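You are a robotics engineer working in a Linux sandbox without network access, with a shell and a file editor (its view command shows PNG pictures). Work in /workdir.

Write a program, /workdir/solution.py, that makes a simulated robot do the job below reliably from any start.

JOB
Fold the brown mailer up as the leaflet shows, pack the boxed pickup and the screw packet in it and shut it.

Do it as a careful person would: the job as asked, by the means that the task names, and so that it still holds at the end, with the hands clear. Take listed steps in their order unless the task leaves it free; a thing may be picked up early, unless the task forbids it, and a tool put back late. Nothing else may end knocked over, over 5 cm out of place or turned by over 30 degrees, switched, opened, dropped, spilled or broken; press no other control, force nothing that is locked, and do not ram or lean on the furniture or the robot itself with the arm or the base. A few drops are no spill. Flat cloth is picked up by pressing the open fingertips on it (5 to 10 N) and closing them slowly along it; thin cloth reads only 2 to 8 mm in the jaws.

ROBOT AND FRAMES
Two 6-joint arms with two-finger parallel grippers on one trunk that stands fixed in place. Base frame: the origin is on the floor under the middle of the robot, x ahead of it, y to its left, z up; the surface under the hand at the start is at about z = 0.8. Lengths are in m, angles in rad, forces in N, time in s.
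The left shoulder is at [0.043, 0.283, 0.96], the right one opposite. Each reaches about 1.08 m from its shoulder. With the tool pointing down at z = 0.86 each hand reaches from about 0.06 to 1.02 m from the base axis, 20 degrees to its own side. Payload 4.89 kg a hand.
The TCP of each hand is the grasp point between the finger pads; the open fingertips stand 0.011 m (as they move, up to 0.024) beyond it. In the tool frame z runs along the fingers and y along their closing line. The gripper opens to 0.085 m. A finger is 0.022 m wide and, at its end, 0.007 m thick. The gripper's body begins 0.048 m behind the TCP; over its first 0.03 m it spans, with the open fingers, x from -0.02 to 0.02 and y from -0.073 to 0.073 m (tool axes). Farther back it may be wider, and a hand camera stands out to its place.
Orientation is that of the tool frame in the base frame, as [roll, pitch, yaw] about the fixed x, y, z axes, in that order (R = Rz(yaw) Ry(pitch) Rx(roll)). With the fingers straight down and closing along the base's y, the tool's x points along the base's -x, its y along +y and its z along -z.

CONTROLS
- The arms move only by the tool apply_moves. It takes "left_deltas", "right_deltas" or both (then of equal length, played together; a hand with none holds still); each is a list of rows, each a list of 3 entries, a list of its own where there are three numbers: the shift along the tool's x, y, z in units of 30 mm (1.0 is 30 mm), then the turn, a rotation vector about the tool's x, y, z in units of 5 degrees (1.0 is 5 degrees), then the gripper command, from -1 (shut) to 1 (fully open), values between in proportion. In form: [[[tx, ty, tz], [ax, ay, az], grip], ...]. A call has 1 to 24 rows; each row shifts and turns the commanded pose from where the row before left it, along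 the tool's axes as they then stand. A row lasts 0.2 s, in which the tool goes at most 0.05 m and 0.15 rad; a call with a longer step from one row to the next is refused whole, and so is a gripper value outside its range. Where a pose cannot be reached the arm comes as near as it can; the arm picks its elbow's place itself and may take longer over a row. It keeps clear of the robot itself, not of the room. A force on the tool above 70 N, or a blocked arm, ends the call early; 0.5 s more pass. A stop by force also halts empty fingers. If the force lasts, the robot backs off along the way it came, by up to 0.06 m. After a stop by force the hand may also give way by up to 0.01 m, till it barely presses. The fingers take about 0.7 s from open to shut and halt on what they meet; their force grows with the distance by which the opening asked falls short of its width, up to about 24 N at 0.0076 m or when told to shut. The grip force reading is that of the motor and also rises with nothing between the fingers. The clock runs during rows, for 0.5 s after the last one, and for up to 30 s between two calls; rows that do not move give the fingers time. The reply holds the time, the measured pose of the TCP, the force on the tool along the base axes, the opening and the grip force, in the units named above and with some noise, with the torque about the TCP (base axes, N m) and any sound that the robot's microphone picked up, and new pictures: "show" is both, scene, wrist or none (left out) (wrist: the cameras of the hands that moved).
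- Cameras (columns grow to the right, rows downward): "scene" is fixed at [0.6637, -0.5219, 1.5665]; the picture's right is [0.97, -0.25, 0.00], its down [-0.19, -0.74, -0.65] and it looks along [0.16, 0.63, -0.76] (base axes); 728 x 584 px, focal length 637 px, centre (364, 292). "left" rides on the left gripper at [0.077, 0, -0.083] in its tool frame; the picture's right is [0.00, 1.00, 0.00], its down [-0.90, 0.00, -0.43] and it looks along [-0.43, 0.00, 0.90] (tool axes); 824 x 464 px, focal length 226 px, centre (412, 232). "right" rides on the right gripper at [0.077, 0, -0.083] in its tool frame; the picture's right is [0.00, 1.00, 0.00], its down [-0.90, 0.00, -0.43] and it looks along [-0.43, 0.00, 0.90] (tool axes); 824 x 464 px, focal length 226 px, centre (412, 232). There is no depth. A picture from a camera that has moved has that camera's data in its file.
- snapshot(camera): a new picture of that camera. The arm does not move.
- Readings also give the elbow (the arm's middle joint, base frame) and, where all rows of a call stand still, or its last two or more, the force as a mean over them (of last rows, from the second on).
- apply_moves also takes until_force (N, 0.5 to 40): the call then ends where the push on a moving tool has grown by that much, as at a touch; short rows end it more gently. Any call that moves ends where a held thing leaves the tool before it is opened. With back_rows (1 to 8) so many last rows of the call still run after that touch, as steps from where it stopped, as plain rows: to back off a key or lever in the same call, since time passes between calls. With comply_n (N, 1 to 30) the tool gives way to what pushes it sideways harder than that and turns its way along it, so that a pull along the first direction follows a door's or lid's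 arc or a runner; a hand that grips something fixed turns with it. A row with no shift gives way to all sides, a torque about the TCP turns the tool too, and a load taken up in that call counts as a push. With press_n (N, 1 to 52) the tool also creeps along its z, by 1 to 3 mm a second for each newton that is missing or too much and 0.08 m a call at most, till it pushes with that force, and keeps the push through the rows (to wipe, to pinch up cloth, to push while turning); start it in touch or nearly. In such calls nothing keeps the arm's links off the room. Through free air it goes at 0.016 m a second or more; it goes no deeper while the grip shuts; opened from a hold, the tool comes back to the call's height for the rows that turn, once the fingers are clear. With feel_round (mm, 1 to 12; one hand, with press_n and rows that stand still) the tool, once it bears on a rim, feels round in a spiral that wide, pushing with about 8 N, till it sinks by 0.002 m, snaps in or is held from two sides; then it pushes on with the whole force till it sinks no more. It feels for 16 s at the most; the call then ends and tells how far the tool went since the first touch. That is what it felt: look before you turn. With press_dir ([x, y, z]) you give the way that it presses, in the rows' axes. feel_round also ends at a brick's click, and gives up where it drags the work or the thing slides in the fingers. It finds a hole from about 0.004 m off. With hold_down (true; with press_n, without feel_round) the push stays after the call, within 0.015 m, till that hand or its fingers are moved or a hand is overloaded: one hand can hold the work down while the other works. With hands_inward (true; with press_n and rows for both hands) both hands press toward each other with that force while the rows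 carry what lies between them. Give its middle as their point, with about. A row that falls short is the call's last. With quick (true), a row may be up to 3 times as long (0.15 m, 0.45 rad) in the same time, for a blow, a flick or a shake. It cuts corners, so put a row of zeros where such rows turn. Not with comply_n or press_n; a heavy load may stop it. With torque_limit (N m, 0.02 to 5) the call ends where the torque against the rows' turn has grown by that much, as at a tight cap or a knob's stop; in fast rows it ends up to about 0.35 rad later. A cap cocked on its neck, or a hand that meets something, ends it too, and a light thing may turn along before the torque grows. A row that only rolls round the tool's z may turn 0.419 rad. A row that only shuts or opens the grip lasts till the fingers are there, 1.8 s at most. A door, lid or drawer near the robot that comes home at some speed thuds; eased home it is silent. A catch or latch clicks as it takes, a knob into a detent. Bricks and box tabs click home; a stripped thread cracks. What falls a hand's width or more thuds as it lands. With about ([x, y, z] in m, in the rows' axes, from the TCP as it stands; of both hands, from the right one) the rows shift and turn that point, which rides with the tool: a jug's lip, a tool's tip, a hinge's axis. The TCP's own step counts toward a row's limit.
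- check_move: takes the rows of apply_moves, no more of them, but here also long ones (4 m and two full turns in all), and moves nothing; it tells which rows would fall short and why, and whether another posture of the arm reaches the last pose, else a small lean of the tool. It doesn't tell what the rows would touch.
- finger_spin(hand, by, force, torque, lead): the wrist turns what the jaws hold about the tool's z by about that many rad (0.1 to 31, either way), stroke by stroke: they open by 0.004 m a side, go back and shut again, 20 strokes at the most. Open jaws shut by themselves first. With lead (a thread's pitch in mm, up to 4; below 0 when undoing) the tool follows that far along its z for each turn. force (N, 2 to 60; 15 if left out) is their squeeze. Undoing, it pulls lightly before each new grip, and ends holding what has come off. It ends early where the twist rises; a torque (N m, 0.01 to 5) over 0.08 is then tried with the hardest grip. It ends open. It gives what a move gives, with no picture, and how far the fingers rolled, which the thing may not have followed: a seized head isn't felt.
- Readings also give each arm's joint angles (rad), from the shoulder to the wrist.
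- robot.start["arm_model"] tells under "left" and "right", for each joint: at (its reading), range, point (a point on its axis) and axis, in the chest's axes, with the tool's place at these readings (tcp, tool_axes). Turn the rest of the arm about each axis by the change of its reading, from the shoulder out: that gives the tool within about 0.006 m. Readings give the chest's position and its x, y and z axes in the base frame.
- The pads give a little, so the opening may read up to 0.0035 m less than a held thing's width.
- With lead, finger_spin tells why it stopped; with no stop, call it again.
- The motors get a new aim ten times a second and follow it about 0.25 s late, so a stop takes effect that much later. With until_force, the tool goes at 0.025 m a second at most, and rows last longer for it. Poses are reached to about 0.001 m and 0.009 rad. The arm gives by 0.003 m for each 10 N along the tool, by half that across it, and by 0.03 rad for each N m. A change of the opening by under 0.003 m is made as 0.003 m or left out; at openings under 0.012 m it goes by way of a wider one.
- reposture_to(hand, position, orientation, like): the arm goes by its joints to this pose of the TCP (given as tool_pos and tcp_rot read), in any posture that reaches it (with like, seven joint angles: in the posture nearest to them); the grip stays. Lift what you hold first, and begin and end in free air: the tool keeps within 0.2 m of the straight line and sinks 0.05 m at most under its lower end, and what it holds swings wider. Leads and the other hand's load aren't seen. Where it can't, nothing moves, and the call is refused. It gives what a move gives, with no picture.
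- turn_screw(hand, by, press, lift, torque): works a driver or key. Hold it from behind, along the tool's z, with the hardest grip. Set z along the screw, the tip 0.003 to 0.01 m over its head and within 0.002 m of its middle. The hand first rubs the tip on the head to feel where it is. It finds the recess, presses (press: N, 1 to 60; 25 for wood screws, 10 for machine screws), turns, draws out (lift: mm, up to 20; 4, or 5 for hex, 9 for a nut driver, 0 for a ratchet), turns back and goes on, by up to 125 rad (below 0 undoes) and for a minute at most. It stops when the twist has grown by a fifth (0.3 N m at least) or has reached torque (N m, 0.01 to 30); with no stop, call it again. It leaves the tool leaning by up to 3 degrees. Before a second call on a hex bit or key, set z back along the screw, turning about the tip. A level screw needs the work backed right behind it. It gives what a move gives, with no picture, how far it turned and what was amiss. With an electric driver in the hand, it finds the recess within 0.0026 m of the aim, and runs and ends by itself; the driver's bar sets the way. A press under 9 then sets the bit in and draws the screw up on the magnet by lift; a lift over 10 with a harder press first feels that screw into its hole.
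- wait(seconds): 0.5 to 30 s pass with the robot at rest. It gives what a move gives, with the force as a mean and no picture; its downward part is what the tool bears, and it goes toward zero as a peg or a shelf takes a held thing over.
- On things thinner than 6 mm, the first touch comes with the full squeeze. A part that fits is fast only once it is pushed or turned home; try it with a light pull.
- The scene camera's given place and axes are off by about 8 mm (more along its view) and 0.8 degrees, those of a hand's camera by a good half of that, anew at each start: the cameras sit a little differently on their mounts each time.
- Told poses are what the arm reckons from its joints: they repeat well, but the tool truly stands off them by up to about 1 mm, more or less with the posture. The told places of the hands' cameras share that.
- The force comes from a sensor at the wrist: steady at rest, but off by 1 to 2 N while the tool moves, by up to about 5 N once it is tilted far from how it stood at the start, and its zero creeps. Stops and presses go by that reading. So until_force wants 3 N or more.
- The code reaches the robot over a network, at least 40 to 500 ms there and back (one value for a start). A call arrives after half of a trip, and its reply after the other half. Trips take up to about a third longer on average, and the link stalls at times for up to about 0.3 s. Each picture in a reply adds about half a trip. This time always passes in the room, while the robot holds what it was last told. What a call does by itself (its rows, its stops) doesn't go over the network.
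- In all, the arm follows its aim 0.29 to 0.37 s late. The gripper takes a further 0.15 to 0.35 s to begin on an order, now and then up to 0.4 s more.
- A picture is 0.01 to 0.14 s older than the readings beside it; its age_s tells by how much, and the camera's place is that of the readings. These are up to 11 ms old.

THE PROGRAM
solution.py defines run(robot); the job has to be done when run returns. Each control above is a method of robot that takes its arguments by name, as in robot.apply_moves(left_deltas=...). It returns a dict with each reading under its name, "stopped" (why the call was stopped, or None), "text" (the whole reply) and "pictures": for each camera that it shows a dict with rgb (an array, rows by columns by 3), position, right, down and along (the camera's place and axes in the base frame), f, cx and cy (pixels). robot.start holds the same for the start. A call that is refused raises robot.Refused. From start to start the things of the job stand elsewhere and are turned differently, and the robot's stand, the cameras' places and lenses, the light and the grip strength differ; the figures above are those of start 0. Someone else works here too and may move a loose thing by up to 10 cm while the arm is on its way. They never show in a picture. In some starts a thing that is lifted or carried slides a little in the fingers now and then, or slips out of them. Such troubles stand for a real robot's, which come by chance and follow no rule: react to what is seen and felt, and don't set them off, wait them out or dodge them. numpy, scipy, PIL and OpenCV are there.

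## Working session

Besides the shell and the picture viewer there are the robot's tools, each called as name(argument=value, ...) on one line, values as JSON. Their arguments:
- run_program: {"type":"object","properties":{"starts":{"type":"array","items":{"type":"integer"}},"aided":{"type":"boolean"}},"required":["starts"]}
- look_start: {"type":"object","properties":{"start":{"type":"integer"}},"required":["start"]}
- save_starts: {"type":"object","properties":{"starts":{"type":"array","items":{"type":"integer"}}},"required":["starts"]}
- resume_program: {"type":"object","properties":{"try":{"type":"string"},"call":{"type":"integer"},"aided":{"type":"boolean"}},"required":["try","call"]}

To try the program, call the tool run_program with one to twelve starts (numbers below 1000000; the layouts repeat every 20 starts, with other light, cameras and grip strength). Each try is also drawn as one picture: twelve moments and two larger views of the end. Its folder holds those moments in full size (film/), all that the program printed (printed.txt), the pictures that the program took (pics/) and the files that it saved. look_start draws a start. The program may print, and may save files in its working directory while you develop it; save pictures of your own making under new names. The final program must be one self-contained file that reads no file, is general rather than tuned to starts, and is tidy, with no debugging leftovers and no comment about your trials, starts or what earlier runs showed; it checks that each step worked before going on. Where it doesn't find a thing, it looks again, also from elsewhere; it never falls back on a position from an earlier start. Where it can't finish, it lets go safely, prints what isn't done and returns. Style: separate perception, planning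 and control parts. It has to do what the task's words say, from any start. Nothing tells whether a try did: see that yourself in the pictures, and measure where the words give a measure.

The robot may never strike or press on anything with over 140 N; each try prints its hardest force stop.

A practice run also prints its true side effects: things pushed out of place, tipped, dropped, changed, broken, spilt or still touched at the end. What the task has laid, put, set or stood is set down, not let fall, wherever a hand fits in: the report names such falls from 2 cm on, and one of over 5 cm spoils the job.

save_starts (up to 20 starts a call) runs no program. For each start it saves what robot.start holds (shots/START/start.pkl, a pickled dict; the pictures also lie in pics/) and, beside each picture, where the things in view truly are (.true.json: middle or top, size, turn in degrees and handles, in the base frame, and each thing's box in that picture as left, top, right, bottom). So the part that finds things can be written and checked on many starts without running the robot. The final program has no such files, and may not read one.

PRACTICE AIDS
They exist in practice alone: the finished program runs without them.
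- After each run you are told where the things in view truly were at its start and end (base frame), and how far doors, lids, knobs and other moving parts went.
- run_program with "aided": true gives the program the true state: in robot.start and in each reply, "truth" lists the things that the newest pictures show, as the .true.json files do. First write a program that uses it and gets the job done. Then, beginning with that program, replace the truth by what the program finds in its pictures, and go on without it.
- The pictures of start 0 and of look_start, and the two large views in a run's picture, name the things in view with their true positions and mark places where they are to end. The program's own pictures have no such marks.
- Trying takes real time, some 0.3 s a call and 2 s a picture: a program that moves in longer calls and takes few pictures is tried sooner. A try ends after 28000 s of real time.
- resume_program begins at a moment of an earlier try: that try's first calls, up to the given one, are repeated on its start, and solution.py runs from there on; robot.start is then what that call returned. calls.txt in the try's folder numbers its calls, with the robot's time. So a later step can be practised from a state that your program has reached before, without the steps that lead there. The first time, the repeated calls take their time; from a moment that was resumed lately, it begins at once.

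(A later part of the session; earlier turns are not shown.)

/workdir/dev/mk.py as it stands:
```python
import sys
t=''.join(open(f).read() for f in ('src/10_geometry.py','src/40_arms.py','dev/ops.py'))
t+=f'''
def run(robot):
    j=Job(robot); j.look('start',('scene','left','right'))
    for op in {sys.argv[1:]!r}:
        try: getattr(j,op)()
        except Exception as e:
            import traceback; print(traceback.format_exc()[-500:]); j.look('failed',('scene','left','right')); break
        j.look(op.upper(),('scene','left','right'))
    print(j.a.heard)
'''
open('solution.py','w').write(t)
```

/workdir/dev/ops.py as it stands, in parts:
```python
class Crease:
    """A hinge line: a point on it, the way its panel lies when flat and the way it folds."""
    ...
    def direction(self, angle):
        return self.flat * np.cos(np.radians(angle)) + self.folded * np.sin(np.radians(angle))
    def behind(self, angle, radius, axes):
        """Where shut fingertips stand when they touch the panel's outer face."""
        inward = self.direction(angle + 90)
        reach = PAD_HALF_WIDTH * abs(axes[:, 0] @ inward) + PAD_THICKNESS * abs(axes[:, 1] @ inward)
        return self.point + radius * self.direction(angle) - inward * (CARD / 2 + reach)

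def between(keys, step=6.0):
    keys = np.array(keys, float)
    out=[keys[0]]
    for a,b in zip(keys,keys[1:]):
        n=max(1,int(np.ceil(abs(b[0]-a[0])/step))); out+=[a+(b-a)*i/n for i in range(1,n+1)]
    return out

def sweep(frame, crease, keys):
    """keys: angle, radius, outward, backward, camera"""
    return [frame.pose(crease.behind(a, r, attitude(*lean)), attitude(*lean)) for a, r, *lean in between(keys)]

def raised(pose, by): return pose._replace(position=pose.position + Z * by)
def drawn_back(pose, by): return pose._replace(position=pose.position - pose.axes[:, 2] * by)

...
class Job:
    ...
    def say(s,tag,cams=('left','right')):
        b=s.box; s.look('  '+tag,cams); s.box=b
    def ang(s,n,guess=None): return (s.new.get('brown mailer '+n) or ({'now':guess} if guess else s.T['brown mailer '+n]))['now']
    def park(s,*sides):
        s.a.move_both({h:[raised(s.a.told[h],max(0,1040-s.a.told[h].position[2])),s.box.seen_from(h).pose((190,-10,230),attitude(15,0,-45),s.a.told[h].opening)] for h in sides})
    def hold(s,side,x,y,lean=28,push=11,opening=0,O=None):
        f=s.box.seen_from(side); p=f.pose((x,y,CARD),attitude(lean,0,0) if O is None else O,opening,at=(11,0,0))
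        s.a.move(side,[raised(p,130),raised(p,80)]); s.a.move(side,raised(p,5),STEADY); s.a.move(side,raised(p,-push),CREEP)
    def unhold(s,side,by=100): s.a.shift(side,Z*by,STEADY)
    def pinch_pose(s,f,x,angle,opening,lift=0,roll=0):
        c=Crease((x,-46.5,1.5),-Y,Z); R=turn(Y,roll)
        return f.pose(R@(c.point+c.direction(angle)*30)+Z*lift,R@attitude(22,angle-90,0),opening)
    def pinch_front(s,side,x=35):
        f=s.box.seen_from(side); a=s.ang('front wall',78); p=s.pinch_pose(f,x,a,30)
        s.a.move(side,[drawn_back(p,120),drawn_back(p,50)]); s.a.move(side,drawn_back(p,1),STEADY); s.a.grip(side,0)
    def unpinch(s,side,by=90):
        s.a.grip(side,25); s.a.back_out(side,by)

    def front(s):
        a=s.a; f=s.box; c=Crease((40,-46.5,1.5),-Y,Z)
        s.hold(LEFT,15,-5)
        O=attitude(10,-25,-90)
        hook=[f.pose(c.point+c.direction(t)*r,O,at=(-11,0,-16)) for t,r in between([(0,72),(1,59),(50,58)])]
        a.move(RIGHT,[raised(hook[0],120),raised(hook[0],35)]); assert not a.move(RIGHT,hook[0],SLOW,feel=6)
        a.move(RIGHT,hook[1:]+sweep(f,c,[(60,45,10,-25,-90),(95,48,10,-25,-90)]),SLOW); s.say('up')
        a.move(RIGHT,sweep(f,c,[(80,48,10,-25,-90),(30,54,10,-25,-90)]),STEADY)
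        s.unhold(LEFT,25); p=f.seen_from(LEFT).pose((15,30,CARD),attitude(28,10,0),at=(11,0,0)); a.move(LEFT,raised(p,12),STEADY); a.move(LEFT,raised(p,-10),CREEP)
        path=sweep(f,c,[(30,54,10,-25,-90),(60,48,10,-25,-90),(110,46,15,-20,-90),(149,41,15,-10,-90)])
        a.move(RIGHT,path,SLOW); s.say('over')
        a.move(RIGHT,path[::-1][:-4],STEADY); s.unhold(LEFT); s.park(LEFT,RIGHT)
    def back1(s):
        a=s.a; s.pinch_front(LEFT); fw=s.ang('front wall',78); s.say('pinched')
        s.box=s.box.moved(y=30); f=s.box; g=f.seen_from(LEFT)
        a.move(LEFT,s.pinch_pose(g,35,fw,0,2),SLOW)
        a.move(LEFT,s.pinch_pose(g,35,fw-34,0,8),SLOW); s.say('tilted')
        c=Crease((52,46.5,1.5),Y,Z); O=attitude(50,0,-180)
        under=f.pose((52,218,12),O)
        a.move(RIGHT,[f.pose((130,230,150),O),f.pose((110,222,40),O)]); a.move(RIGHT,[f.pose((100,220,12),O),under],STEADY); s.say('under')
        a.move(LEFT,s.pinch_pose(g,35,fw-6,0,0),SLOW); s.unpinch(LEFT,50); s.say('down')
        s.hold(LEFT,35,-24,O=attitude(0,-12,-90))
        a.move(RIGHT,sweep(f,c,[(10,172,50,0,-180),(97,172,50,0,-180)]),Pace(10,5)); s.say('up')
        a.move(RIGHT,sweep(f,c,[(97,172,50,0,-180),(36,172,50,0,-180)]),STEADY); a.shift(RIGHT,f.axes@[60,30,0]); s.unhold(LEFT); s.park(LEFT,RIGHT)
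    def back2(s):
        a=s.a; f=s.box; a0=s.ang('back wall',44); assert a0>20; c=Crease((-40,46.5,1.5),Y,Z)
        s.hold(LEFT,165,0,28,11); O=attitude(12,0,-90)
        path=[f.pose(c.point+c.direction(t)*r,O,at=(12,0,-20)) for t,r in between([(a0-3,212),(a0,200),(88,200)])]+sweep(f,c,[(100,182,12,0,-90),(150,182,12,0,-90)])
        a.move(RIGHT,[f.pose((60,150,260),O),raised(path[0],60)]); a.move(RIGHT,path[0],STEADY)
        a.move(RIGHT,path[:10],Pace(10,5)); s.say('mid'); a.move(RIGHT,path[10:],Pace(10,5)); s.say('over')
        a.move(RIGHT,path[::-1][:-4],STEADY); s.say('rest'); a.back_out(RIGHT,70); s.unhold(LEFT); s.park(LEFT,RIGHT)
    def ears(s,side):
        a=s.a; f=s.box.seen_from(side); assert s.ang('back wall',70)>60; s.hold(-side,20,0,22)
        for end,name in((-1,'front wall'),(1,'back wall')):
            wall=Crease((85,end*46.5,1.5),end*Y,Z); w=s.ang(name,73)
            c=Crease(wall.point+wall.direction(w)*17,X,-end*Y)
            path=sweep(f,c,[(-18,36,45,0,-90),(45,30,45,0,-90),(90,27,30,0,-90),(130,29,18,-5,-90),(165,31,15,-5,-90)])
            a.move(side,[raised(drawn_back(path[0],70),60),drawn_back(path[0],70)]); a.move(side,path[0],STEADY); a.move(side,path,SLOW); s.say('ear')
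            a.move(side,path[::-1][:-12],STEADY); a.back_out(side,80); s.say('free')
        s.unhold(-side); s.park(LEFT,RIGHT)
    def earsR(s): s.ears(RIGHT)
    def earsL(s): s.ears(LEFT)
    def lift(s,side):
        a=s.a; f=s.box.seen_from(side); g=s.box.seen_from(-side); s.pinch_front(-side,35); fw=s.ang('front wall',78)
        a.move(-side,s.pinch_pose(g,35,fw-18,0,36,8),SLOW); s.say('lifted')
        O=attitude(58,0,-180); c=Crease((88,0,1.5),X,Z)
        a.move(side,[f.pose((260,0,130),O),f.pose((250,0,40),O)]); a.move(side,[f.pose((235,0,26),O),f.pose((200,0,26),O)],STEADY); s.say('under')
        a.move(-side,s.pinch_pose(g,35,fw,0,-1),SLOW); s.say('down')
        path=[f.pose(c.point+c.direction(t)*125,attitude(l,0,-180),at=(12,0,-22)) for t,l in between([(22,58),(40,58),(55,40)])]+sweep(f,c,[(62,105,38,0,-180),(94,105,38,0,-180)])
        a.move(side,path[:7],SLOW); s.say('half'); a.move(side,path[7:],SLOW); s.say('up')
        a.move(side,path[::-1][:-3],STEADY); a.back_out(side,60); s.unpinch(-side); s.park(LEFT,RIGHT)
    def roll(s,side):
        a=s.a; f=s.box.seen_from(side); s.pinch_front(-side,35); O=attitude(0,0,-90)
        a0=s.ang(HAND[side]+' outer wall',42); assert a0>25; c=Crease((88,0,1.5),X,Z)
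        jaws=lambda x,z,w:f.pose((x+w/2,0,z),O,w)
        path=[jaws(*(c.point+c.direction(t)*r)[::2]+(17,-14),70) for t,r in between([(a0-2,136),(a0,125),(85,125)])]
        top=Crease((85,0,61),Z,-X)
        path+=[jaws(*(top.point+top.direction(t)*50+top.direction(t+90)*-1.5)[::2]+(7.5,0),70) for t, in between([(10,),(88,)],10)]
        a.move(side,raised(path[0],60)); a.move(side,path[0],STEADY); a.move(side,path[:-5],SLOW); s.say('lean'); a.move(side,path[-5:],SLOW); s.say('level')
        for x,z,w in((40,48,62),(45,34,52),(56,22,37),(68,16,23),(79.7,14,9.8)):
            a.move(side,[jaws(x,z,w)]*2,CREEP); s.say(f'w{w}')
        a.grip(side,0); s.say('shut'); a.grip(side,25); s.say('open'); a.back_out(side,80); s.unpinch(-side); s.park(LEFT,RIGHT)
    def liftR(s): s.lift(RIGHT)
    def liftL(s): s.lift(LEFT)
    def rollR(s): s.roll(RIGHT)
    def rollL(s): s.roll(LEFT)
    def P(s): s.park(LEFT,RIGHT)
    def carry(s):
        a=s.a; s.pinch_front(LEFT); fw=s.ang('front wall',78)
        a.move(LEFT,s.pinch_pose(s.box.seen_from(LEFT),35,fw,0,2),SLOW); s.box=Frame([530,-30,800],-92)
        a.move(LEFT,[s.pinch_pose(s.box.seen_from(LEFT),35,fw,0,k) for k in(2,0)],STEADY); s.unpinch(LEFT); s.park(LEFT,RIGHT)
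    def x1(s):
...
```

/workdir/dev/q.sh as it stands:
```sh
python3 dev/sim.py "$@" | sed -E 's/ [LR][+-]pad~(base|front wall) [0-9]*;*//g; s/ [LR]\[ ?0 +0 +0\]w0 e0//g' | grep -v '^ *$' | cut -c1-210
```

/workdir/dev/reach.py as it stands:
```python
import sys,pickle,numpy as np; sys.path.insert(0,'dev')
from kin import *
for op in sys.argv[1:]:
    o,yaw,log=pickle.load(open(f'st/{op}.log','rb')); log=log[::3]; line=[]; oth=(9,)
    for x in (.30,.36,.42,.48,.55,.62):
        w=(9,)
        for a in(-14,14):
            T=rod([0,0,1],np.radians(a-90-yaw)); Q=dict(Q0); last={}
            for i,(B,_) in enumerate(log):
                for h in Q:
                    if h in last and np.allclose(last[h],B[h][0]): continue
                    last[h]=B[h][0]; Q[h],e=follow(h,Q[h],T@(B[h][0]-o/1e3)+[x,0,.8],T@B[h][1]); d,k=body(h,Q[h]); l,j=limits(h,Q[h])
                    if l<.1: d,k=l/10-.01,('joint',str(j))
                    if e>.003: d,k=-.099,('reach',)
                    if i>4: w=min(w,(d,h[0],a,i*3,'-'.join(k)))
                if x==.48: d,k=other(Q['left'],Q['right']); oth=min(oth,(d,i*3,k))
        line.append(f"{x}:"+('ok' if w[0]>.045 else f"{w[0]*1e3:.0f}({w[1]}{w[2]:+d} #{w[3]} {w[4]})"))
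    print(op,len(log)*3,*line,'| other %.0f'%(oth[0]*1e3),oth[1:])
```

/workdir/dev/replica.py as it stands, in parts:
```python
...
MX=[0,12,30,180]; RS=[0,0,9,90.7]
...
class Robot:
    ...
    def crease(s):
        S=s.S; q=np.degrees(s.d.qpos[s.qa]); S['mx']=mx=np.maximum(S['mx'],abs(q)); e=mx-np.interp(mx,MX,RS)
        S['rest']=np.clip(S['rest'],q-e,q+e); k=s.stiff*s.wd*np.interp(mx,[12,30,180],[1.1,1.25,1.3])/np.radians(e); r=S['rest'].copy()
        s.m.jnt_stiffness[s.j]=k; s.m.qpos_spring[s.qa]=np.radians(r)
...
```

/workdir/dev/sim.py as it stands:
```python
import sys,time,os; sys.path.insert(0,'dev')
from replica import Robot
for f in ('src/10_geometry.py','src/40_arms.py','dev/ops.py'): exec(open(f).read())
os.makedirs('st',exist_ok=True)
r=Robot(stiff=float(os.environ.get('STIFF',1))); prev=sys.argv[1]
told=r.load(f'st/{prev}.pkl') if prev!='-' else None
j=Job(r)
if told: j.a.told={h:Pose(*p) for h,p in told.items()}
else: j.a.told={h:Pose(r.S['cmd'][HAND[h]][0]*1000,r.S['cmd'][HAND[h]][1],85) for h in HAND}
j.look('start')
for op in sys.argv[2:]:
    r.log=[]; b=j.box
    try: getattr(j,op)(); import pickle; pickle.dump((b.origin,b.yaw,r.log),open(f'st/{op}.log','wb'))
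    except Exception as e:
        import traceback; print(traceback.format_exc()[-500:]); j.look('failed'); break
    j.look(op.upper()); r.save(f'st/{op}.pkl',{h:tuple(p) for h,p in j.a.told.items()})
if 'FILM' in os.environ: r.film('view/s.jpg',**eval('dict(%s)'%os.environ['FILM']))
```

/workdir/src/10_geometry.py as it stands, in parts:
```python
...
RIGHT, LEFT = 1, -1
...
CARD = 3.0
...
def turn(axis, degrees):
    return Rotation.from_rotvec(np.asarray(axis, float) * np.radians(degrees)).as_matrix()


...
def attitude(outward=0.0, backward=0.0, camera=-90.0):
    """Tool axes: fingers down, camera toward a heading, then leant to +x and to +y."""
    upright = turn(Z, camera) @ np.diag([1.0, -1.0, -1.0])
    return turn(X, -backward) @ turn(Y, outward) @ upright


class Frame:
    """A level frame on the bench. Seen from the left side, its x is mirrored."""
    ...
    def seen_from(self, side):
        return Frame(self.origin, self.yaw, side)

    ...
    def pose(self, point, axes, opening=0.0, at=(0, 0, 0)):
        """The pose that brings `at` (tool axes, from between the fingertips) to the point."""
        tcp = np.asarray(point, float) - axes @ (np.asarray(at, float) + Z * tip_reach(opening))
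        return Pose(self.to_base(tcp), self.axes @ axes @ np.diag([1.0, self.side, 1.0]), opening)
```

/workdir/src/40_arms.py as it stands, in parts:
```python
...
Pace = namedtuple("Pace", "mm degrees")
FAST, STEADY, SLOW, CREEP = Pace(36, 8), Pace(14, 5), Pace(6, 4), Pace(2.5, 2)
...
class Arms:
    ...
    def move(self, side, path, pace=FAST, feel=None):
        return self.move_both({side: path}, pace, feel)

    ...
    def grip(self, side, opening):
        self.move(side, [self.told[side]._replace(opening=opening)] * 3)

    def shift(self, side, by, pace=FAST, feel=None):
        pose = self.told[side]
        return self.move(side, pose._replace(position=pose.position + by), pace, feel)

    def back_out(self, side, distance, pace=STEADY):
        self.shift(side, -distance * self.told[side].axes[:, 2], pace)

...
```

View /workdir/view/a.jpg

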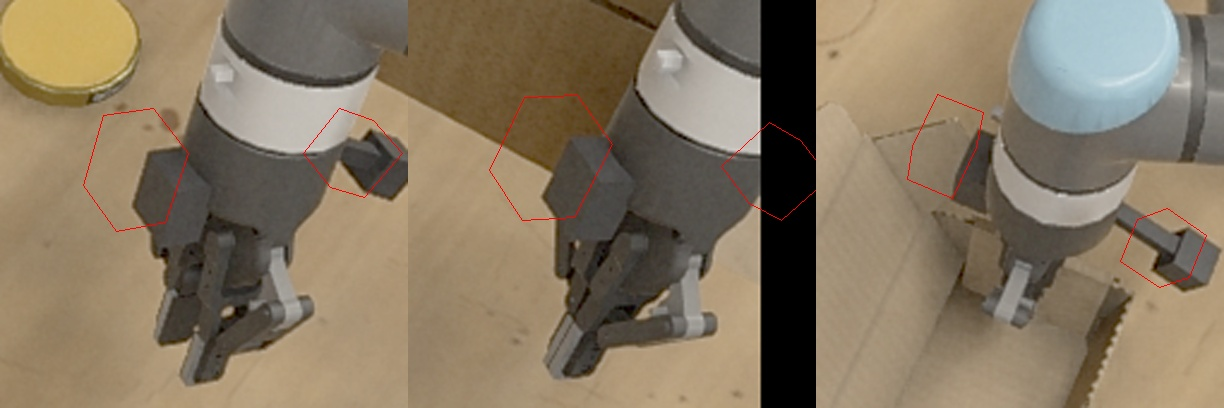

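```bash
cd /workdir && python3 - <<'E'
t=open('dev/ops.py').read()
i=t.index("    def ears(s,side):")
t=t[:i]+'''    def ears(s,side):
        a=s.a; f=s.box.seen_from(side); assert s.ang('back wall',70)>55; s.hold(-side,40,0,22)
        for end,name in((-1,'front wall'),(1,'back wall')):
            wall=Crease((85,end*46.5,1.5),end*Y,Z); w=s.ang(name,78 if end<0 else 68)
            c=Crease(wall.point+wall.direction(w)*17,X,-end*Y); k=end>0
            path=sweep(f,c,[(-18,36,48,0,-90),(30,31,48,-8*k,-90),(60,29,42,-20*k,-90),(90,27,30,-24*k,-90),(130,29,18,-20*k,-90),(166+4*k,31,15,-12*k-4,-90)])
            a.move(side,[raised(drawn_back(path[0],60),60),drawn_back(path[0],60)]); a.move(side,path[0],STEADY); a.move(side,path,SLOW); s.say('ear')
            a.move(side,path[::-1][:-12],STEADY); a.back_out(side,80)
        s.unhold(-side); s.park(LEFT,RIGHT)
    def earsR(s): s.ears(RIGHT)
    def earsL(s): s.ears(LEFT)
    def P(s): s.park(LEFT,RIGHT)
    def carry(s):
        a=s.a; s.pinch_front(LEFT); fw=s.ang('front wall',78)
        a.move(LEFT,s.pinch_pose(s.box.seen_from(LEFT),35,fw,0,2),SLOW); s.box=Frame([530,-30,800],-92)
        a.move(LEFT,[s.pinch_pose(s.box.seen_from(LEFT),35,fw,0,k) for k in(2,0)],STEADY); s.unpinch(LEFT); s.park(LEFT,RIGHT)
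    def lid_crease(s,x,wall):
        c=Crease((x,46.5,1.5),Y,Z); return Crease(c.point+59*c.direction(wall),c.direction(wall),c.direction(wall+90))
    def lid_pose(s,f,wall,lid,opening,x=40,lift=0,roll=0,lean=12):
        c=s.lid_crease(x,wall); R=turn(Y,roll)
        return f.pose(R@(c.point+c.direction(lid)*85)+Z*lift,R@attitude(lean,90-wall-lid,0),opening)
    def take(s,side,p,far=80):
        a=s.a; a.move(side,[drawn_back(p,far+30),drawn_back(p,far)]); a.move(side,p,STEADY); a.grip(side,0)
    def side_pose(s,side,opening,y=0,lift=0,roll=0,z=30,back=-18):
        R=turn(Y,roll); e=np.array([89.5,0,0])
        return s.box.seen_from(side).pose(e+R@(np.array([84.6,y,z])-e)+Z*lift,R@attitude(0,back,-90),opening)
    def raise_flap(s,side,up,down):
        a=s.a; f=s.box.seen_from(side); a.move(-side,up,SLOW); s.say('lifted')
        O=attitude(58,0,-180); c=Crease((88,0,1.5),X,Z)
        a.move(side,[f.pose((260,0,130),O),f.pose((250,0,40),O)]); a.move(side,[f.pose((235,0,26),O),f.pose((200,0,26),O)],STEADY)
        a.move(-side,down,SLOW); s.say('down')
        path=[f.pose(c.point+c.direction(t)*125,attitude(l,0,-180),at=(12,0,-22)) for t,l in between([(22,58),(40,58),(55,40)])]+sweep(f,c,[(62,105,38,0,-180),(90,105,38,0,-180)])
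        a.move(side,path,SLOW); s.say('up')
        a.move(side,path[::-1][:-3],STEADY); a.back_out(side,60)
    def nudge_front(s,side,to=89):
        a=s.a; f=s.box.seen_from(side); path=sweep(f,Crease((60,-46.5,1.5),-Y,Z),[(58,48,10,-15,-90),(to,48,10,-15,-90)])
        a.move(side,[raised(path[0],110),raised(path[0],40)]); a.move(side,path[0],STEADY); a.move(side,path,SLOW); s.say('nudge'); a.move(side,[path[0],raised(path[0],110)])
    def roll(s,side):
        a=s.a; f=s.box.seen_from(side); O=attitude(0,-18,-90); a0=42; c=Crease((88,0,1.5),X,Z)
        jaws=lambda x,z,w:f.pose((x+w/2,-4,z+3),O,w)
        path=[jaws(*(c.point+c.direction(t)*r)[::2]+(17,-17),70) for t,r in between([(a0-4,138),(a0,125),(85,125)])]
        top=Crease((85,0,61),Z,-X)
        path+=[jaws(*(top.point+top.direction(t)*50+top.direction(t+90)*-1.5)[::2]+(7.5,0),70) for t, in between([(10,),(88,)],10)]
        a.move(side,raised(path[0],70)); a.move(side,path[0],STEADY); a.move(side,path,SLOW); s.say('level')
        for x,z,w in((40,48,62),(45,34,52),(56,22,37),(68,16,23),(79.7,14,9.8)):
            a.move(side,[jaws(x,z,w)]*2,CREEP)
        a.grip(side,0); s.say('shut'); a.grip(side,25); a.back_out(side,62); a.grip(side,0)
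        a.move(side,jaws(82,68,0),SLOW); a.move(side,jaws(82,55,0),CREEP); s.say('press'); a.back_out(side,50)
    def sideR(s):
        a=s.a; g=s.box.seen_from(LEFT); w=s.ang('back wall',62); l=s.ang('lid',2); s.take(LEFT,s.lid_pose(g,w,l,40))
        a.move(LEFT,[s.lid_pose(g,t,l,0) for t in np.linspace(w,80,3)],SLOW); s.say('held')
        s.raise_flap(RIGHT,s.lid_pose(g,80,l,0,40,36,8),[s.lid_pose(g,80,l,0),s.lid_pose(g,87,l+3,0)])
        s.nudge_front(RIGHT); s.roll(RIGHT); s.nudge_front(RIGHT,90); s.unpinch(LEFT); s.park(LEFT,RIGHT)
    def sideL(s):
        a=s.a; s.take(RIGHT,s.side_pose(RIGHT,35),45)
        s.raise_flap(LEFT,s.side_pose(RIGHT,0,0,2,12),s.side_pose(RIGHT,0)); s.roll(LEFT); s.unpinch(RIGHT); s.park(LEFT,RIGHT)
    def bend(s):
        a=s.a; g=s.box.seen_from(LEFT); s.take(RIGHT,s.side_pose(RIGHT,35,12,back=-22),45); w=s.ang('back wall',88); l=s.ang('lid',3); s.take(LEFT,s.lid_pose(g,w,l,40))
        for b in(-20,-45,-65):
            path=[s.lid_pose(g,89,t,0) for t, in between([(0,),(b,)])]; a.move(LEFT,path,SLOW); s.say(f'bend{b}'); a.move(LEFT,path[::-1][:-int(len(path)*.4)],STEADY)
        s.unpinch(LEFT); s.unpinch(RIGHT); s.park(LEFT,RIGHT)
'''
t=t.replace("(110,46,15,-20,-90),(149,41,15,-10,-90)","(110,46,15,-20,-90),(149,41,15,-10,-90),(170,41,15,-10,-90)").replace("attitude(28,10,0),at=(11,0,0)); a.move","attitude(28,14,0),at=(11,0,0)); a.move").replace("pose((15,30,CARD)","pose((15,32,CARD)")
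open('dev/ops.py','w').write(t)
E
sh dev/q.sh - front back1 back2 carry earsR earsL sideR sideL bend >/tmp/o; grep -A1 "over #" /tmp/o;  sed -n '/CARRY/,$p' /tmp/o | sed -E 's/\(\[.*\], -?[0-9]*, [0-9]*\)//; s/ [lr][fb]e=(8[5-9]|9[0-2])//g'; python3 dev/reach.py earsR sideR sideL bend
```

```text
  over #20 ([403, 0, 802], -87, 0) fw=162 lfe=-90 rfe=-90 L[ 1  2 42]w0 e12 R[ 0 -2 23]w0 e6
FRONT #26 ([403, -1, 802], -87, 0) fw=81 lfe=-42 rfe=-42
earsR 186 0.3:-172(r-14 #138 joint-3) 0.36:-25(r-14 #33 joint-2) 0.42:-11(r-14 #30 joint-2) 0.48:ok 0.55:ok 0.62:ok | other 13 (138, ('cam', 'knuckle'))Traceback (most recent call last):
  File "/workdir/dev/reach.py", line 4, in <module>
    o,yaw,log=pickle.load(open(f'st/{op}.log','rb')); log=log[::3]; line=[]; oth=(9,)
                          ~~~~^^^^^^^^^^^^^^^^^^^^^
FileNotFoundError: [Errno 2] No such file or directory: 'st/sideR.log'
```

```bash
cd /workdir && cat >> dev/ops.py <<'E'
    def x4(s):
        a=s.a; f=s.box; c=Crease((40,-46.5,1.5),-Y,Z); s.hold(LEFT,15,32,O=attitude(28,14,0))
        for m in(140,148,156,164,172):
            path=sweep(f,c,[(65,48,10,-25,-90),(110,46,15,-20,-90),(140,41,15,-10,-90),(m,41,15,-10,-90)])
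            if m==140: a.move(RIGHT,[raised(path[0],90),raised(path[0],40)])
            a.move(RIGHT,path,SLOW); s.say(f'over{m}'); a.move(RIGHT,path[::-1],SLOW); s.say('rest')
        s.unhold(LEFT); s.park(LEFT,RIGHT)
E
python3 dev/mk.py P x4
```

```text
(no output)
```

resume_program(try="011_start13", call=62, aided=true)

```text
start 13: the program ran to its end; ended at 214 s after 46 calls; force stops 0; side effects: none; picture: runs/021_start13/film.png
truly, at the start (base frame, m): brown mailer middle [0.629, -0.102, 0.801], turned -83.0 degrees; boxed pickup middle [0.871, 0.053, 0.809], turned -164.0 degrees; brown mailer inside top [0.633, -0.101, 0.803], turned -83.0 degrees; screw packet middle [0.763, -0.382, 0.808], turned -101.0 degrees; brown mailer right front ear middle [0.567, -0.215, 0.801], turned to -0.0 degrees (shut 90.0, open 0.0); brown mailer right inner wall middle [0.65, -0.283, 0.801], turned to -0.0 degrees (shut 90.0, open 0.0); brown mailer right wall top middle [0.647, -0.252, 0.801], turned to -0.0 degrees (shut 90.0, open 0.0); brown mailer right outer wall middle [0.643, -0.219, 0.801], turned to -0.0 degrees (shut 90.0, open 0.0); brown mailer front wall middle [0.554, -0.11, 0.801], turned to -0.0 degrees (shut 90.0, open 0.0); brown mailer right back ear middle [0.715, -0.197, 0.801], turned to 0.0 degrees (shut 90.0, open 0.0); felt polishing block middle [0.539, -0.557, 0.818], turned -104.0 degrees; brown mailer back wall middle [0.705, -0.093, 0.801], turned to -0.0 degrees (shut 90.0, open 0.0); brown mailer right lid wing middle [0.79, -0.182, 0.801], turned to 0.0 degrees (shut 90.0, open 0.0); brown mailer left front ear middle [0.543, -0.006, 0.801], turned to -0.0 degrees (shut 90.0, open 0.0); brown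 mailer left outer wall middle [0.616, 0.015, 0.801], turned to -0.0 degrees (shut 90.0, open 0.0); brown mailer lid middle [0.779, -0.084, 0.801], turned to -0.0 degrees (shut 90.0, open 0.0)
truly, at the end (base frame, m): brown mailer middle [0.394, -0.036, 0.802], turned -101.0 degrees; boxed pickup middle [0.871, 0.053, 0.809], turned -164.0 degrees; brown mailer inside top [0.398, -0.037, 0.803], turned -101.0 degrees; screw packet middle [0.763, -0.382, 0.808], turned -101.0 degrees; brown mailer left front ear middle [0.356, 0.073, 0.83], turned to -38.3 degrees (shut 90.0, open 0.0); brown mailer right front ear middle [0.318, -0.125, 0.83], turned to -38.3 degrees (shut 90.0, open 0.0); brown mailer left inner wall middle [0.428, 0.143, 0.802], turned to -0.0 degrees (shut 90.0, open 0.0); brown mailer right inner wall middle [0.36, -0.216, 0.802], turned to -0.0 degrees (shut 90.0, open 0.0); brown mailer left wall top middle [0.422, 0.112, 0.802], turned to 0.1 degrees (shut 90.0, open 0.0); brown mailer right wall top middle [0.366, -0.185, 0.802], turned to -0.0 degrees (shut 90.0, open 0.0); brown mailer left outer wall middle [0.416, 0.079, 0.802], turned to 0.0 degrees (shut 90.0, open 0.0); brown mailer right outer wall middle [0.372, -0.152, 0.802], turned to 0.0 degrees (shut 90.0, open 0.0); brown mailer left back ear middle [0.487, 0.053, 0.802], turned to 0.3 degrees (shut 90.0, open 0.0); brown mailer right back ear middle [0.447, -0.154, 0.802], turned to 0.1 degrees (shut 90.0, open 0.0); brown mailer front wall middle [0.349, -0.028, 0.831], turned to 92.0 degrees (shut 90.0, open 0.0); brown mailer left lid wing middle [0.56, 0.032, 0.802], turned to 0.2 degrees (shut 90.0, open 0.0)
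truly, parts that move: brown mailer right front ear turns from 90 (shut) to 0 (open) degrees: -0 at the start, -77.6 to -0 on the way, -38.3 at the end; brown mailer right inner wall turns from 90 (shut) to 0 (open) degrees: -0 at the start, -0 to -0 on the way, -0 at the end; brown mailer right wall top turns from 90 (shut) to 0 (open) degrees: -0 at the start, -0 to -0 on the way, -0 at the end; brown mailer right outer wall turns from 90 (shut) to 0 (open) degrees: -0 at the start, -0 to -0 on the way, 0 at the end; brown mailer front wall turns from 90 (shut) to 0 (open) degrees: -0 at the start, -0 to 161.1 on the way, 92 at the end; brown mailer right back ear turns from 90 (shut) to 0 (open) degrees: 0 at the start, 0 to 0.1 on the way, 0.1 at the end; brown mailer back wall turns from 90 (shut) to 0 (open) degrees: -0 at the start, -0 to -0 on the way, 0 at the end; brown mailer right lid wing turns from 90 (shut) to 0 (open) degrees: 0 at the start, 0 to 0 on the way, 0 at the end
start #3 ([393, -36, 802], -101, 0) fw=81 lfe=-2 rfe=-2 L[0 1 1]w0 e0 R[1 0 0]w0 e0
P #7 ([393, -36, 802], -101, 0) fw=81 lfe=-2 rfe=-2 L[0 0 0]w0 e1 R[0 0 1]w0 e1
  over140 #14 ([393, -36, 801], -101, 0) fw=136 lfe=-3 rfe=-3 L[-1 -5 27]w0 e10 R[-1 -3  3]w0 e2
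  rest #17 ([394, -36, 801], -101, 0) fw=81 lfe=-2 rfe=-2 L[-1 -5 28]w0 e10 R[1 0 0]w0 e1
  over148 #20 ([394, -36, 801], -101, 0) fw=142 lfe=-15 rfe=-15 L[-1 -4 27]w0 e10 R[ 0 -7  7]w0 e3
  rest #23 ([394, -36, 801], -101, 0) fw=82 lfe=-3 rfe=-3 L[-2 -3 27]w0 e10 R[ 0 -1  0]w0 e2
  over156 #26 ([394, -37, 801], -101, 0) fw=148 lfe=-29 rfe=-29 L[-2 -2 26]w0 e11 R[  2 -11  13]w0 e5
  rest #29 ([394, -37, 801], -101, 0) fw=84 lfe=-14 rfe=-14 L[-2 -3 28]w0 e11 R[ 1 -1  0]w0 e1
  over164 #32 ([394, -37, 801], -101, 0) fw=156 lfe=-60 rfe=-60 L[-1 -1 27]w0 e11 R[  1 -10  14]w0 e6
  rest #35 ([394, -37, 801], -101, 0) fw=88 lfe=-32 rfe=-32 L[-1 -2 27]w0 e11 R[ 1 -1  0]w0 e2
  over172 #38 ([394, -37, 801], -101, 0) fw=161 lfe=-78 rfe=-78 L[-1  0 26]w0 e11 R[  3 -11  17]w0 e6
  rest #41 ([394, -37, 801], -101, 0) fw=92 lfe=-38 rfe=-38 L[-2 -1 27]w0 e11 R[ 1 -1  0]w0 e2
X4 #46 ([394, -36, 802], -101, 0) fw=92 lfe=-38 rfe=-38 L[0 0 0]w0 e1 R[1 0 1]w0 e1
[]
```

```bash
cd /workdir && sed -i 's/,(149,41,15,-10,-90),(170,41,15,-10,-90)/,(140,41,15,-10,-90),(155,41,15,-10,-90)/; s/\[(-18,36,48,0,-90),(30,31/[(-36+18*k,36,48,0,-90),(30,31/' dev/ops.py && cat > dev/q2.sh <<'E'
sh dev/q.sh "$@" | sed -E 's/ [lr][fb]e=(8[5-9]|9[0-2])//g; s/ [lr](iw|ow|wt)=(8[0-9]|9[0-9])//g'
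E
sh dev/q2.sh - front back1 back2 carry earsR earsL sideR sideL bend >/tmp/o; grep -A1 "over #" /tmp/o;  sed -n '/CARRY/,$p' /tmp/o ; python3 dev/reach.py earsR sideR sideL bend
```

```text
  over #19 ([403, 0, 802], -87, 0) fw=142 lfe=-21 rfe=-21 L[ 2  2 45]w0 e12 R[ -2 -13  26]w0 e8
FRONT #25 ([403, -1, 802], -87, 0) fw=70 lfe=-11 rfe=-11
earsR 186 0.3:-172(r-14 #138 joint-3) 0.36:-25(r-14 #33 joint-2) 0.42:-11(r-14 #30 joint-2) 0.48:ok 0.55:ok 0.62:ok | other 13 (138, ('cam', 'knuckle'))Traceback (most recent call last):
  File "/workdir/dev/reach.py", line 4, in <module>
    o,yaw,log=pickle.load(open(f'st/{op}.log','rb')); log=log[::3]; line=[]; oth=(9,)
                          ~~~~^^^^^^^^^^^^^^^^^^^^^
FileNotFoundError: [Errno 2] No such file or directory: 'st/sideR.log'
```

```bash
cd /workdir && tail -16 /tmp/o | head -12; python3 - <<'E'
t=open('dev/replica.py').read()
t=t.replace("e=mx-np.interp(mx,MX,RS)","e=mx-np.interp(mx,MX,RS); e[0]-=np.clip(mx[0]-134,0,7)")
open('dev/replica.py','w').write(t)
E
```

```text
FRONT #25 ([403, -1, 802], -87, 0) fw=70 lfe=-11 rfe=-11
  pinched #31 ([403, -1, 802], -87, 0) fw=70 lfe=-11 rfe=-11 L[0 0 0]w3 e0
  tilted #36 ([433, 0, 814], -87, 6) bw=-2 fw=44 lfe=-11 rfe=-11 L[0 1 0]w3 e0
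  under #41 ([434, 2, 808], -86, 1) bw=-2 fw=38 lfe=-11 rfe=-9 L[ 0 -1 -1]w3 e0 R[0 1 1]w0 e0
       R-pad~tuck flap 1
  down #47 ([434, 1, 802], -86, 0) fw=70 lfe=-11 rfe=-11 L[0 0 0]w23 e0
       R-pad~tuck flap 1
  up #55 ([433, 1, 802], -86, 0) fw=70 lfe=-11 rfe=-11 L[ 1 -1  9]w0 e11
BACK1 #62 ([434, 1, 802], -86, 0) fw=70 lfe=-11 rfe=-11
Traceback (most recent call last):
  File "/workdir/dev/sim.py", line 13, in <module>
    try: getattr(j,op)(); import pickle; pickle.dump((b.origin,b.yaw,r.log),open(f'st/{op}.log','wb'))
```

```bash
cd /workdir && python3 - <<'E'
t=open('dev/ops.py').read()
i=t.index("        a.move(LEFT,s.pinch_pose(g,35,fw-34"); j=t.index("    def back2(s):")
t=t[:i]+'''        a.move(LEFT,[s.pinch_pose(g,35,fw-42*k,0,2+8*k) for k in(.33,.67,1)],SLOW); s.say('tilted')
        c=Crease((52,46.5,1.5),Y,Z); O=turn(Z,28)@attitude(56,0,-180)
        under=f.pose((52,212,22),O); outside=f.pose((105,245,24),O)
        a.move(RIGHT,[raised(outside,130),raised(outside,30)]); a.move(RIGHT,[outside,under],STEADY); s.say('under')
        a.move(LEFT,[s.pinch_pose(g,35,fw-k,0,h) for k,h in((25,5),(8,0))],SLOW); s.unpinch(LEFT,50); s.say('down')
        s.hold(LEFT,35,-24,O=attitude(0,-12,-90))
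        path=[f.pose(c.behind(t,170,O),O) for t, in between([(12,),(97,)])]
        a.move(RIGHT,path,Pace(10,5)); s.say('up')
        a.move(RIGHT,path[:3:-1],STEADY); a.shift(RIGHT,f.axes@[60,20,0]); s.unhold(LEFT); s.park(LEFT,RIGHT)
'''+t[j:]
open('dev/ops.py','w').write(t)
E
sh dev/q2.sh - front back1 back2 carry earsR earsL sideR sideL bend >/tmp/o; grep -A1 "under #" /tmp/o;  sed -n '/CARRY/,$p' /tmp/o ; python3 dev/reach.py back1 earsR sideR sideL bend
```

```text
  under #41 ([432, 2, 822], -86, 16) bw=-2 fw=53 lfe=-11 rfe=-11 L[ 0  0 -1]w3 e0
  down #47 ([434, 1, 809], -86, 8) fw=77 lfe=-11 l=2 rfe=-11 L[0 0 0]w23 e0
CARRY #99 ([529, -30, 802], -92, 0) bw=58 fw=77 lfe=-11 l=8 rfe=-11 L[0 0 0]w23 e0
  ear #109 ([530, -29, 802], -92, 0) bw=58 fw=71 lfe=-11 l=8 rfe=164 L[-1  0 39]w0 e11 R[0 2 2]w0 e0
       L-coupler~front wall 1; R+follower~right front ear 5; R+pad~right front ear 4
  ear #118 ([529, -24, 802], -91, 0) bw=47 fw=77 lfe=-11 l=7 rbe=158 rfe=82 L[-3  0 39]w0 e11 R[ 1 -1  2]w0 e1
       R+follower~right back ear 3; R+follower~right front ear 1; R+pad~right back ear 38; R+pad~right front ear 3
EARSR #125 ([529, -25, 802], -91, 0) bw=58 fw=77 lfe=-11 l=8 rbe=79 rfe=82
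       R+follower~right back ear 1; R+pad~right back ear 3
  ear #135 ([530, -26, 802], -92, 0) bw=58 fw=71 lfe=164 l=8 rbe=79 rfe=82 L[0 2 2]w0 e0 R[ 1  0 39]w0 e11
       L-follower~left front ear 7; L-pad~left front ear 5; R+coupler~front wall 1;
  ear #144 ([529, -31, 802], -92, 0) bw=48 fw=77 lbe=157 lfe=82 l=8 rbe=79 rfe=82 L[-1 -1  2]w0 e1 R[ 3  0 40]w0 e11
       L-follower~left back ear 3; L-follower~left front ear 1; L-pad~left back ear 43; L-pad~left front ear 3;
EARSL #151 ([529, -30, 802], -92, 0) bw=58 fw=77 lbe=78 lfe=82 l=8 rbe=79 rfe=82
       L-follower~left back ear 1; L-pad~left back ear 4;
  held #158 ([525, -30, 803], -92, 1) bw=75 fw=77 lbe=78 lfe=82 l=12 rbe=79 rfe=82 L[0 0 0]w3 e0
       L+pad~lid 26; L+pad~tuck flap 2; L-pad~lid 25; L-pad~tuck flap 5
  lifted #162 ([528, -28, 826], -92, 15) bw=64 fw=77 lbe=78 lfe=82 low=3 l=9 rbe=79 rfe=82 L[ 0  0 -1]w3 e0
       L+pad~lid 23; L+pad~tuck flap 7; L-pad~lid 26
  down #168 ([521, -27, 803], -93, 0) bw=81 fw=77 lbe=78 lfe=82 l=16 rbe=79 rfe=82 L[0 0 0]w3 e0
       L+pad~lid 27; L+pad~tuck flap 8; L-pad~lid 26; L-pad~tuck flap 8; R+pad~right inner wall 1
  up #173 ([522, -29, 802], -93, 1) bw=81 fw=77 lbe=78 lfe=82 l=15 rbe=79 rfe=82 L[0 0 0]w3 e0
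       L+pad~lid 22; L+pad~tuck flap 8; L-pad~lid 26
  nudge #181 ([530, -30, 802], -92, 1) bw=85 fw=89 lbe=78 lfe=82 l=12 rbe=79 rfe=82 L[-1  1  0]w3 e0 R[ 0 -1  0]w0 e0
       L+pad~lid 27; L+pad~tuck flap 7; L-pad~lid 27; L-pad~tuck flap 5;
  level #189 ([526, -30, 802], -92, 1) bw=83 fw=77 lbe=78 lfe=82 l=13 rbe=79 rfe=82 L[0 0 0]w3 e0 R[0 0 0]w69 e0
       L+pad~lid 26; L+pad~tuck flap 2; L-pad~lid 25; L-pad~tuck flap 4
  shut #198 ([525, -30, 802], -92, 1) bw=83 fw=78 lbe=78 lfe=82 l=13 L[0 0 0]w3 e0 R[0 0 0]w3 e0
       L+pad~lid 24; L+pad~tuck flap 3; L-pad~lid 25; R+pad~right back ear 17; R+pad~right front ear 13; R-pad~right back ear 16; R-pad~right front ear 13
  press #206 ([525, -30, 802], -93, 1) bw=82 fw=77 lbe=78 lfe=82 l=14 rbe=79 rfe=82 L[0 0 0]w3 e0
       L+pad~lid 23; L+pad~tuck flap 3; L-pad~lid 25; R+pad~right back ear 10; R+pad~right front ear 8; R-pad~right back ear 10; R-pad~right front ear 8
  nudge #213 ([530, -30, 802], -92, 1) bw=86 fw=89 lbe=78 lfe=82 l=12 rbe=79 rfe=82 L[-1  1  0]w3 e0 R[ 0 -1  0]w0 e0
       L+pad~lid 26; L+pad~tuck flap 4; L-pad~lid 25; L-pad~tuck flap 10;
SIDER #220 ([515, -28, 802], -89, 0) bw=58 fw=77 lbe=78 lfe=82 l=8 rbe=79 rfe=82 L[0 0 0]w23 e0
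       L+link~tuck flap 0; L+pad~lid 26; L+pad~tuck flap 1; L-pad~lid 25; L-pad~tuck flap 6;
  lifted #227 ([502, -25, 820], -81, 9) bw=58 fw=77 lbe=78 lfe=82 l=8 rbe=79 rfe=82 row=6 rwt=2 L[0 0 0]w23 e0 R[0 0 0]w3 e0
       R+pad~right front ear 31; R-pad~right front ear 30
  down #233 ([469, -16, 804], -62, 1) bw=57 fw=83 lbe=78 lfe=82 low=2 l=8 rbe=79 rfe=63 R[0 0 1]w3 e0
       R+pad~right front ear 32; R-pad~right front ear 31
  up #238 ([481, -17, 804], -70, 1) bw=83 fw=82 lbe=78 lfe=82 llw=2 l=17 rbe=77 rfe=71 L[0 1 0]w0 e0 R[1 0 1]w3 e0
       L+follower~left lid wing 4; R+follower~right back ear 5; R+pad~right back ear 3; R+pad~right front ear 30; R-pad~right front ear 30
  level #247 ([473, -18, 802], -70, 0) bw=58 fw=77 lbe=78 lfe=82 l=8 rbe=79 rfe=82 L[0 0 0]w69 e0
       L+follower~left lid wing 2; L+pad~left lid wing 1; R+follower~right back ear 3; R+pad~right back ear 1; R+pad~right front ear 28; R-pad~right front ear 30
  shut #256 ([476, -17, 805], -69, 4) bw=42 fw=75 lbe=78 lfe=82 l=7 rbe=79 rfe=82 L[ 0 -1  1]w0 e0
       L+follower~left back ear 13; L+pad~back wall 5; L+pad~left back ear 7; L+pad~lid 2; R+pad~right front ear 1
  press #264 ([476, -11, 802], -71, 0) bw=58 fw=77 lbe=78 lfe=82 l=8 rbe=79 rfe=82
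       L+follower~left back ear 1; L+pad~back wall 5; R+pad~right front ear 1
SIDEL #271 ([476, -11, 802], -71, 0) bw=58 fw=77 lbe=78 lfe=82 l=8 rbe=79 rfe=82 R[0 0 0]w23 e0
       R+pad~right back ear 0
  bend-20 #281 ([476, -15, 803], -68, 1) bw=66 fw=77 lbe=78 lfe=82 l=13 rbe=94 rfe=82 tf=-10 L[-1  3  1]w5 e1 R[ 2 -4 -2]w3 e1
       L+pad~lid 31; L-pad~lid 27; L-pad~tuck flap 14; R+pad~right back ear 29; R-pad~right back ear 31; R-pad~right front ear 1
  bend-45 #286 ([469, -20, 802], -67, 0) bw=58 fw=77 lbe=78 lfe=82 l=-2 rbe=97 rfe=82 tf=-11 L[-5  8  7]w5 e3 R[ 4 -4  3]w3 e1
       L+pad~lid 30; L-pad~lid 21; L-pad~tuck flap 15; R+pad~right back ear 27; R-pad~right back ear 30; R-pad~right front ear 1
  bend-65 #292 ([464, -27, 802], -66, 0) bw=54 fw=77 lbe=78 lfe=82 l=-20 rbe=102 rfe=82 tf=-9 L[-7 10  6]w4 e4 R[ 5 -7  6]w4 e3
       L+pad~lid 32; L-pad~lid 23; L-pad~tuck flap 16; R+pad~right back ear 27; R-pad~right back ear 30
BEND #301 ([475, -9, 802], -73, 0) bw=57 fw=77 lbe=78 lfe=82 rbe=79 rfe=82 L[0 0 0]w23 e0 R[0 0 0]w23 e0
       L+pad~lid 31; L+pad~tuck flap 0; L-pad~lid 21; L-pad~tuck flap 15; R+pad~right back ear 29; R-pad~right back ear 30
back1 189 0.3:-3(l-14 #30 joint-2) 0.36:25(l+14 #33 cam-fore) 0.42:38(l+14 #33 cam-fore) 0.48:-186(r+14 #186 joint-2) 0.55:-168(r+14 #186 joint-2) 0.62:-146(r+14 #186 joint-2) | other 76 (135, ('w2', 'fingers'))
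earsR 189 0.3:-99(r-14 #27 reach) 0.36:-28(r-14 #33 joint-2) 0.42:-15(r-14 #30 joint-2) 0.48:-0(r-14 #30 joint-2) 0.55:ok 0.62:ok | other 29 (141, ('cam', 'knuckle'))
sideR 303 0.3:-99(r-14 #54 reach) 0.36:-35(r-14 #54 knuckle-sh) 0.42:-5(r-14 #75 joint-2) 0.48:ok 0.55:ok 0.62:-162(l-14 #75 joint-2) | other 60 (204, ('fingers', 'knuckle'))
sideL 237 0.3:-99(l+14 #36 reach) 0.36:-36(l+14 #36 knuckle-sh) 0.42:-5(l+14 #48 joint-2) 0.48:ok 0.55:ok 0.62:ok | other 10 (171, ('knuckle', 'knuckle'))
bend 159 0.3:ok 0.36:ok 0.42:ok 0.48:-194(l-14 #156 joint-2) 0.55:-157(l-14 #90 joint-2) 0.62:-134(l-14 #90 joint-2) | other 84 (39, ('fingers', 'knuckle'))
```

```bash
cd /workdir && python3 - <<'E'
t=open('dev/ops.py').read()
t=t[:t.index("    def x4(s):")]
t=t.replace("sweep(f,c,[(100,182,12,0,-90),(150,182,12,0,-90)])","sweep(f,c,[(100,182,12,0,-90),(128,182,12,15,-90),(134,135,12,20,-90),(138,85,12,20,-90),(149,85,12,20,-90)])")
t+='''    def x5(s):
        a=s.a; f=s.box; s.take(LEFT,s.pinch_pose(f.seen_from(LEFT),-40,90,30),50); c=Crease((68,46.5,1.5),Y,Z)
        P=lambda t:sweep(f,c,[(t,48,45,40,-90)])[0]
        p=P(45); a.move(RIGHT,[raised(drawn_back(p,110),80),drawn_back(p,110)]); a.move(RIGHT,p,STEADY); s.say('at')
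        for t in(74,80,85,90,95):
            a.move(RIGHT,P(t),CREEP); s.say(f'push{t}')
        a.move(RIGHT,P(60),SLOW); s.say('off'); a.back_out(RIGHT,110); s.unpinch(LEFT); s.park(LEFT,RIGHT)
'''
open('dev/ops.py','w').write(t)
E
sed -n '280,283p' runs/020*/calls.txt; python3 dev/mk.py x5
```

```text
280 462.9 s snapshot
281 464.8 s apply_moves
282 467.6 s apply_moves
283 467.6 s snapshot
```

resume_program(try="020_start13", call=282, aided=true)

```text
start 13: the program ran to its end; ended at 500 s after 35 calls; force stops 0; side effects: none; picture: runs/022_start13/film.png
truly, at the start (base frame, m): brown mailer middle [0.629, -0.102, 0.801], turned -83.0 degrees; boxed pickup middle [0.871, 0.053, 0.809], turned -164.0 degrees; brown mailer inside top [0.633, -0.101, 0.803], turned -83.0 degrees; screw packet middle [0.763, -0.382, 0.808], turned -101.0 degrees; brown mailer right front ear middle [0.567, -0.215, 0.801], turned to -0.0 degrees (shut 90.0, open 0.0); brown mailer right inner wall middle [0.65, -0.283, 0.801], turned to -0.0 degrees (shut 90.0, open 0.0); brown mailer right wall top middle [0.647, -0.252, 0.801], turned to -0.0 degrees (shut 90.0, open 0.0); brown mailer right outer wall middle [0.643, -0.219, 0.801], turned to -0.0 degrees (shut 90.0, open 0.0); brown mailer front wall middle [0.554, -0.11, 0.801], turned to -0.0 degrees (shut 90.0, open 0.0); brown mailer right back ear middle [0.715, -0.197, 0.801], turned to 0.0 degrees (shut 90.0, open 0.0); felt polishing block middle [0.539, -0.557, 0.818], turned -104.0 degrees; brown mailer back wall middle [0.705, -0.093, 0.801], turned to -0.0 degrees (shut 90.0, open 0.0); brown mailer right lid wing middle [0.79, -0.182, 0.801], turned to 0.0 degrees (shut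 90.0, open 0.0); brown mailer left front ear middle [0.543, -0.006, 0.801], turned to -0.0 degrees (shut 90.0, open 0.0); brown mailer left outer wall middle [0.616, 0.015, 0.801], turned to -0.0 degrees (shut 90.0, open 0.0); brown mailer lid middle [0.779, -0.084, 0.801], turned to -0.0 degrees (shut 90.0, open 0.0)
truly, at the end (base frame, m): brown mailer middle [0.54, -0.03, 0.801], turned -92.0 degrees; boxed pickup middle [0.871, 0.053, 0.809], turned -164.0 degrees; brown mailer inside top [0.544, -0.031, 0.803], turned -92.0 degrees; screw packet middle [0.763, -0.382, 0.808], turned -101.0 degrees; brown mailer right lid wing middle [0.587, -0.124, 0.906], turned to 45.8 degrees (shut 90.0, open 0.0); brown mailer left lid wing middle [0.604, 0.065, 0.904], turned to 11.0 degrees (shut 90.0, open 0.0); brown mailer right wall top middle [0.537, -0.116, 0.861], turned to 75.2 degrees (shut 90.0, open 0.0); brown mailer tuck flap middle [0.615, -0.033, 0.974], turned to 1.3 degrees (shut 90.0, open 0.0); brown mailer right outer wall middle [0.537, -0.119, 0.831], turned to 89.7 degrees (shut 90.0, open 0.0); brown mailer right inner wall middle [0.537, -0.112, 0.834], turned to 103.9 degrees (shut 90.0, open 0.0); brown mailer left back ear middle [0.575, 0.058, 0.833], turned to 77.1 degrees (shut 90.0, open 0.0); brown mailer left front ear middle [0.516, 0.056, 0.83], turned to 87.1 degrees (shut 90.0, open 0.0); brown mailer left inner wall middle [0.546, 0.152, 0.803], turned to 0.7 degrees (shut 90.0, open 0.0); brown mailer right back ear middle [0.569, -0.117, 0.833], turned to 89.4 degrees (shut 90.0, open 0.0); brown mailer left wall top middle [0.545, 0.12, 0.802], turned to 0.9 degrees (shut 90.0, open 0.0); brown mailer lid middle [0.605, -0.032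, 0.904], turned to 2.1 degrees (shut 90.0, open 0.0)
truly, parts that move: brown mailer right front ear turns from 90 (shut) to 0 (open) degrees: -0 at the start, -0 to 89.4 on the way, 89.4 at the end; brown mailer right inner wall turns from 90 (shut) to 0 (open) degrees: -0 at the start, -0 to 103.9 on the way, 103.9 at the end; brown mailer right wall top turns from 90 (shut) to 0 (open) degrees: -0 at the start, -0 to 77.9 on the way, 75.2 at the end; brown mailer right outer wall turns from 90 (shut) to 0 (open) degrees: -0 at the start, -0 to 89.7 on the way, 89.7 at the end; brown mailer front wall turns from 90 (shut) to 0 (open) degrees: -0 at the start, -0 to 91.3 on the way, 89.7 at the end; brown mailer right back ear turns from 90 (shut) to 0 (open) degrees: 0 at the start, 0 to 89.9 on the way, 89.4 at the end; brown mailer back wall turns from 90 (shut) to 0 (open) degrees: -0 at the start, -0 to 79 on the way, 79 at the end; brown mailer right lid wing turns from 90 (shut) to 0 (open) degrees: 0 at the start, 0 to 45.8 on the way, 45.8 at the end
start #3 ([539, -31, 801], -92, 0) lbe=77 lfe=87 llw=11 rbe=89 rfe=89 riw=101 rlw=46 row=90 rwt=78 L[ 1 -1  1]w25 e0 R[0 0 0]w0 e0
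  at #10 ([540, -31, 802], -92, 0) bw=62 fw=90 lbe=77 lfe=87 l=2 rbe=89 riw=101 rlw=46 row=90 rwt=78 L[0 0 0]w3 e1 R[0 0 2]w0 e0
  push74 #13 ([540, -31, 802], -92, 0) bw=73 fw=90 lbe=77 lfe=87 l=2 rbe=89 riw=101 rlw=46 row=90 rwt=78 L[1 0 0]w3 e1 R[0 1 1]w0 e1
  push80 #16 ([539, -31, 803], -92, 2) bw=74 fw=91 lbe=77 lfe=87 l=2 rbe=89 riw=101 rlw=46 row=90 rwt=78 L[ 0 -3  1]w3 e0 R[1 4 2]w0 e2
  push85 #19 ([539, -31, 803], -92, 2) bw=75 fw=91 lbe=77 lfe=87 l=2 rbe=90 riw=102 rlw=46 row=90 rwt=78 L[-2 -8  3]w3 e1 R[2 8 0]w0 e4
  push90 #22 ([537, -31, 804], -93, 3) bw=75 fw=91 lbe=77 lfe=87 l=2 rbe=90 riw=102 rlw=46 row=90 rwt=77 L[ -3 -14   4]w3 e3 R[ 3 14 -1]w0 e5
  push95 #25 ([536, -32, 804], -93, 3) bw=76 fw=91 lbe=77 lfe=87 l=2 rbe=90 riw=104 rlw=46 row=90 rwt=75 L[ -4 -19   5]w3 e4 R[ 4 19 -2]w0 e8
  off #28 ([540, -31, 802], -92, 0) bw=79 fw=90 lbe=77 lfe=87 l=2 rbe=89 riw=104 rlw=46 row=90 rwt=75 L[0 0 1]w3 e1 R[0 0 2]w0 e1
X5 #35 ([540, -30, 801], -92, 0) fw=90 lbe=77 lfe=87 llw=11 l=2 rbe=89 riw=104 rlw=46 row=90 rwt=75 L[-1  0  1]w25 e1 R[0 1 0]w0 e1
[]
```

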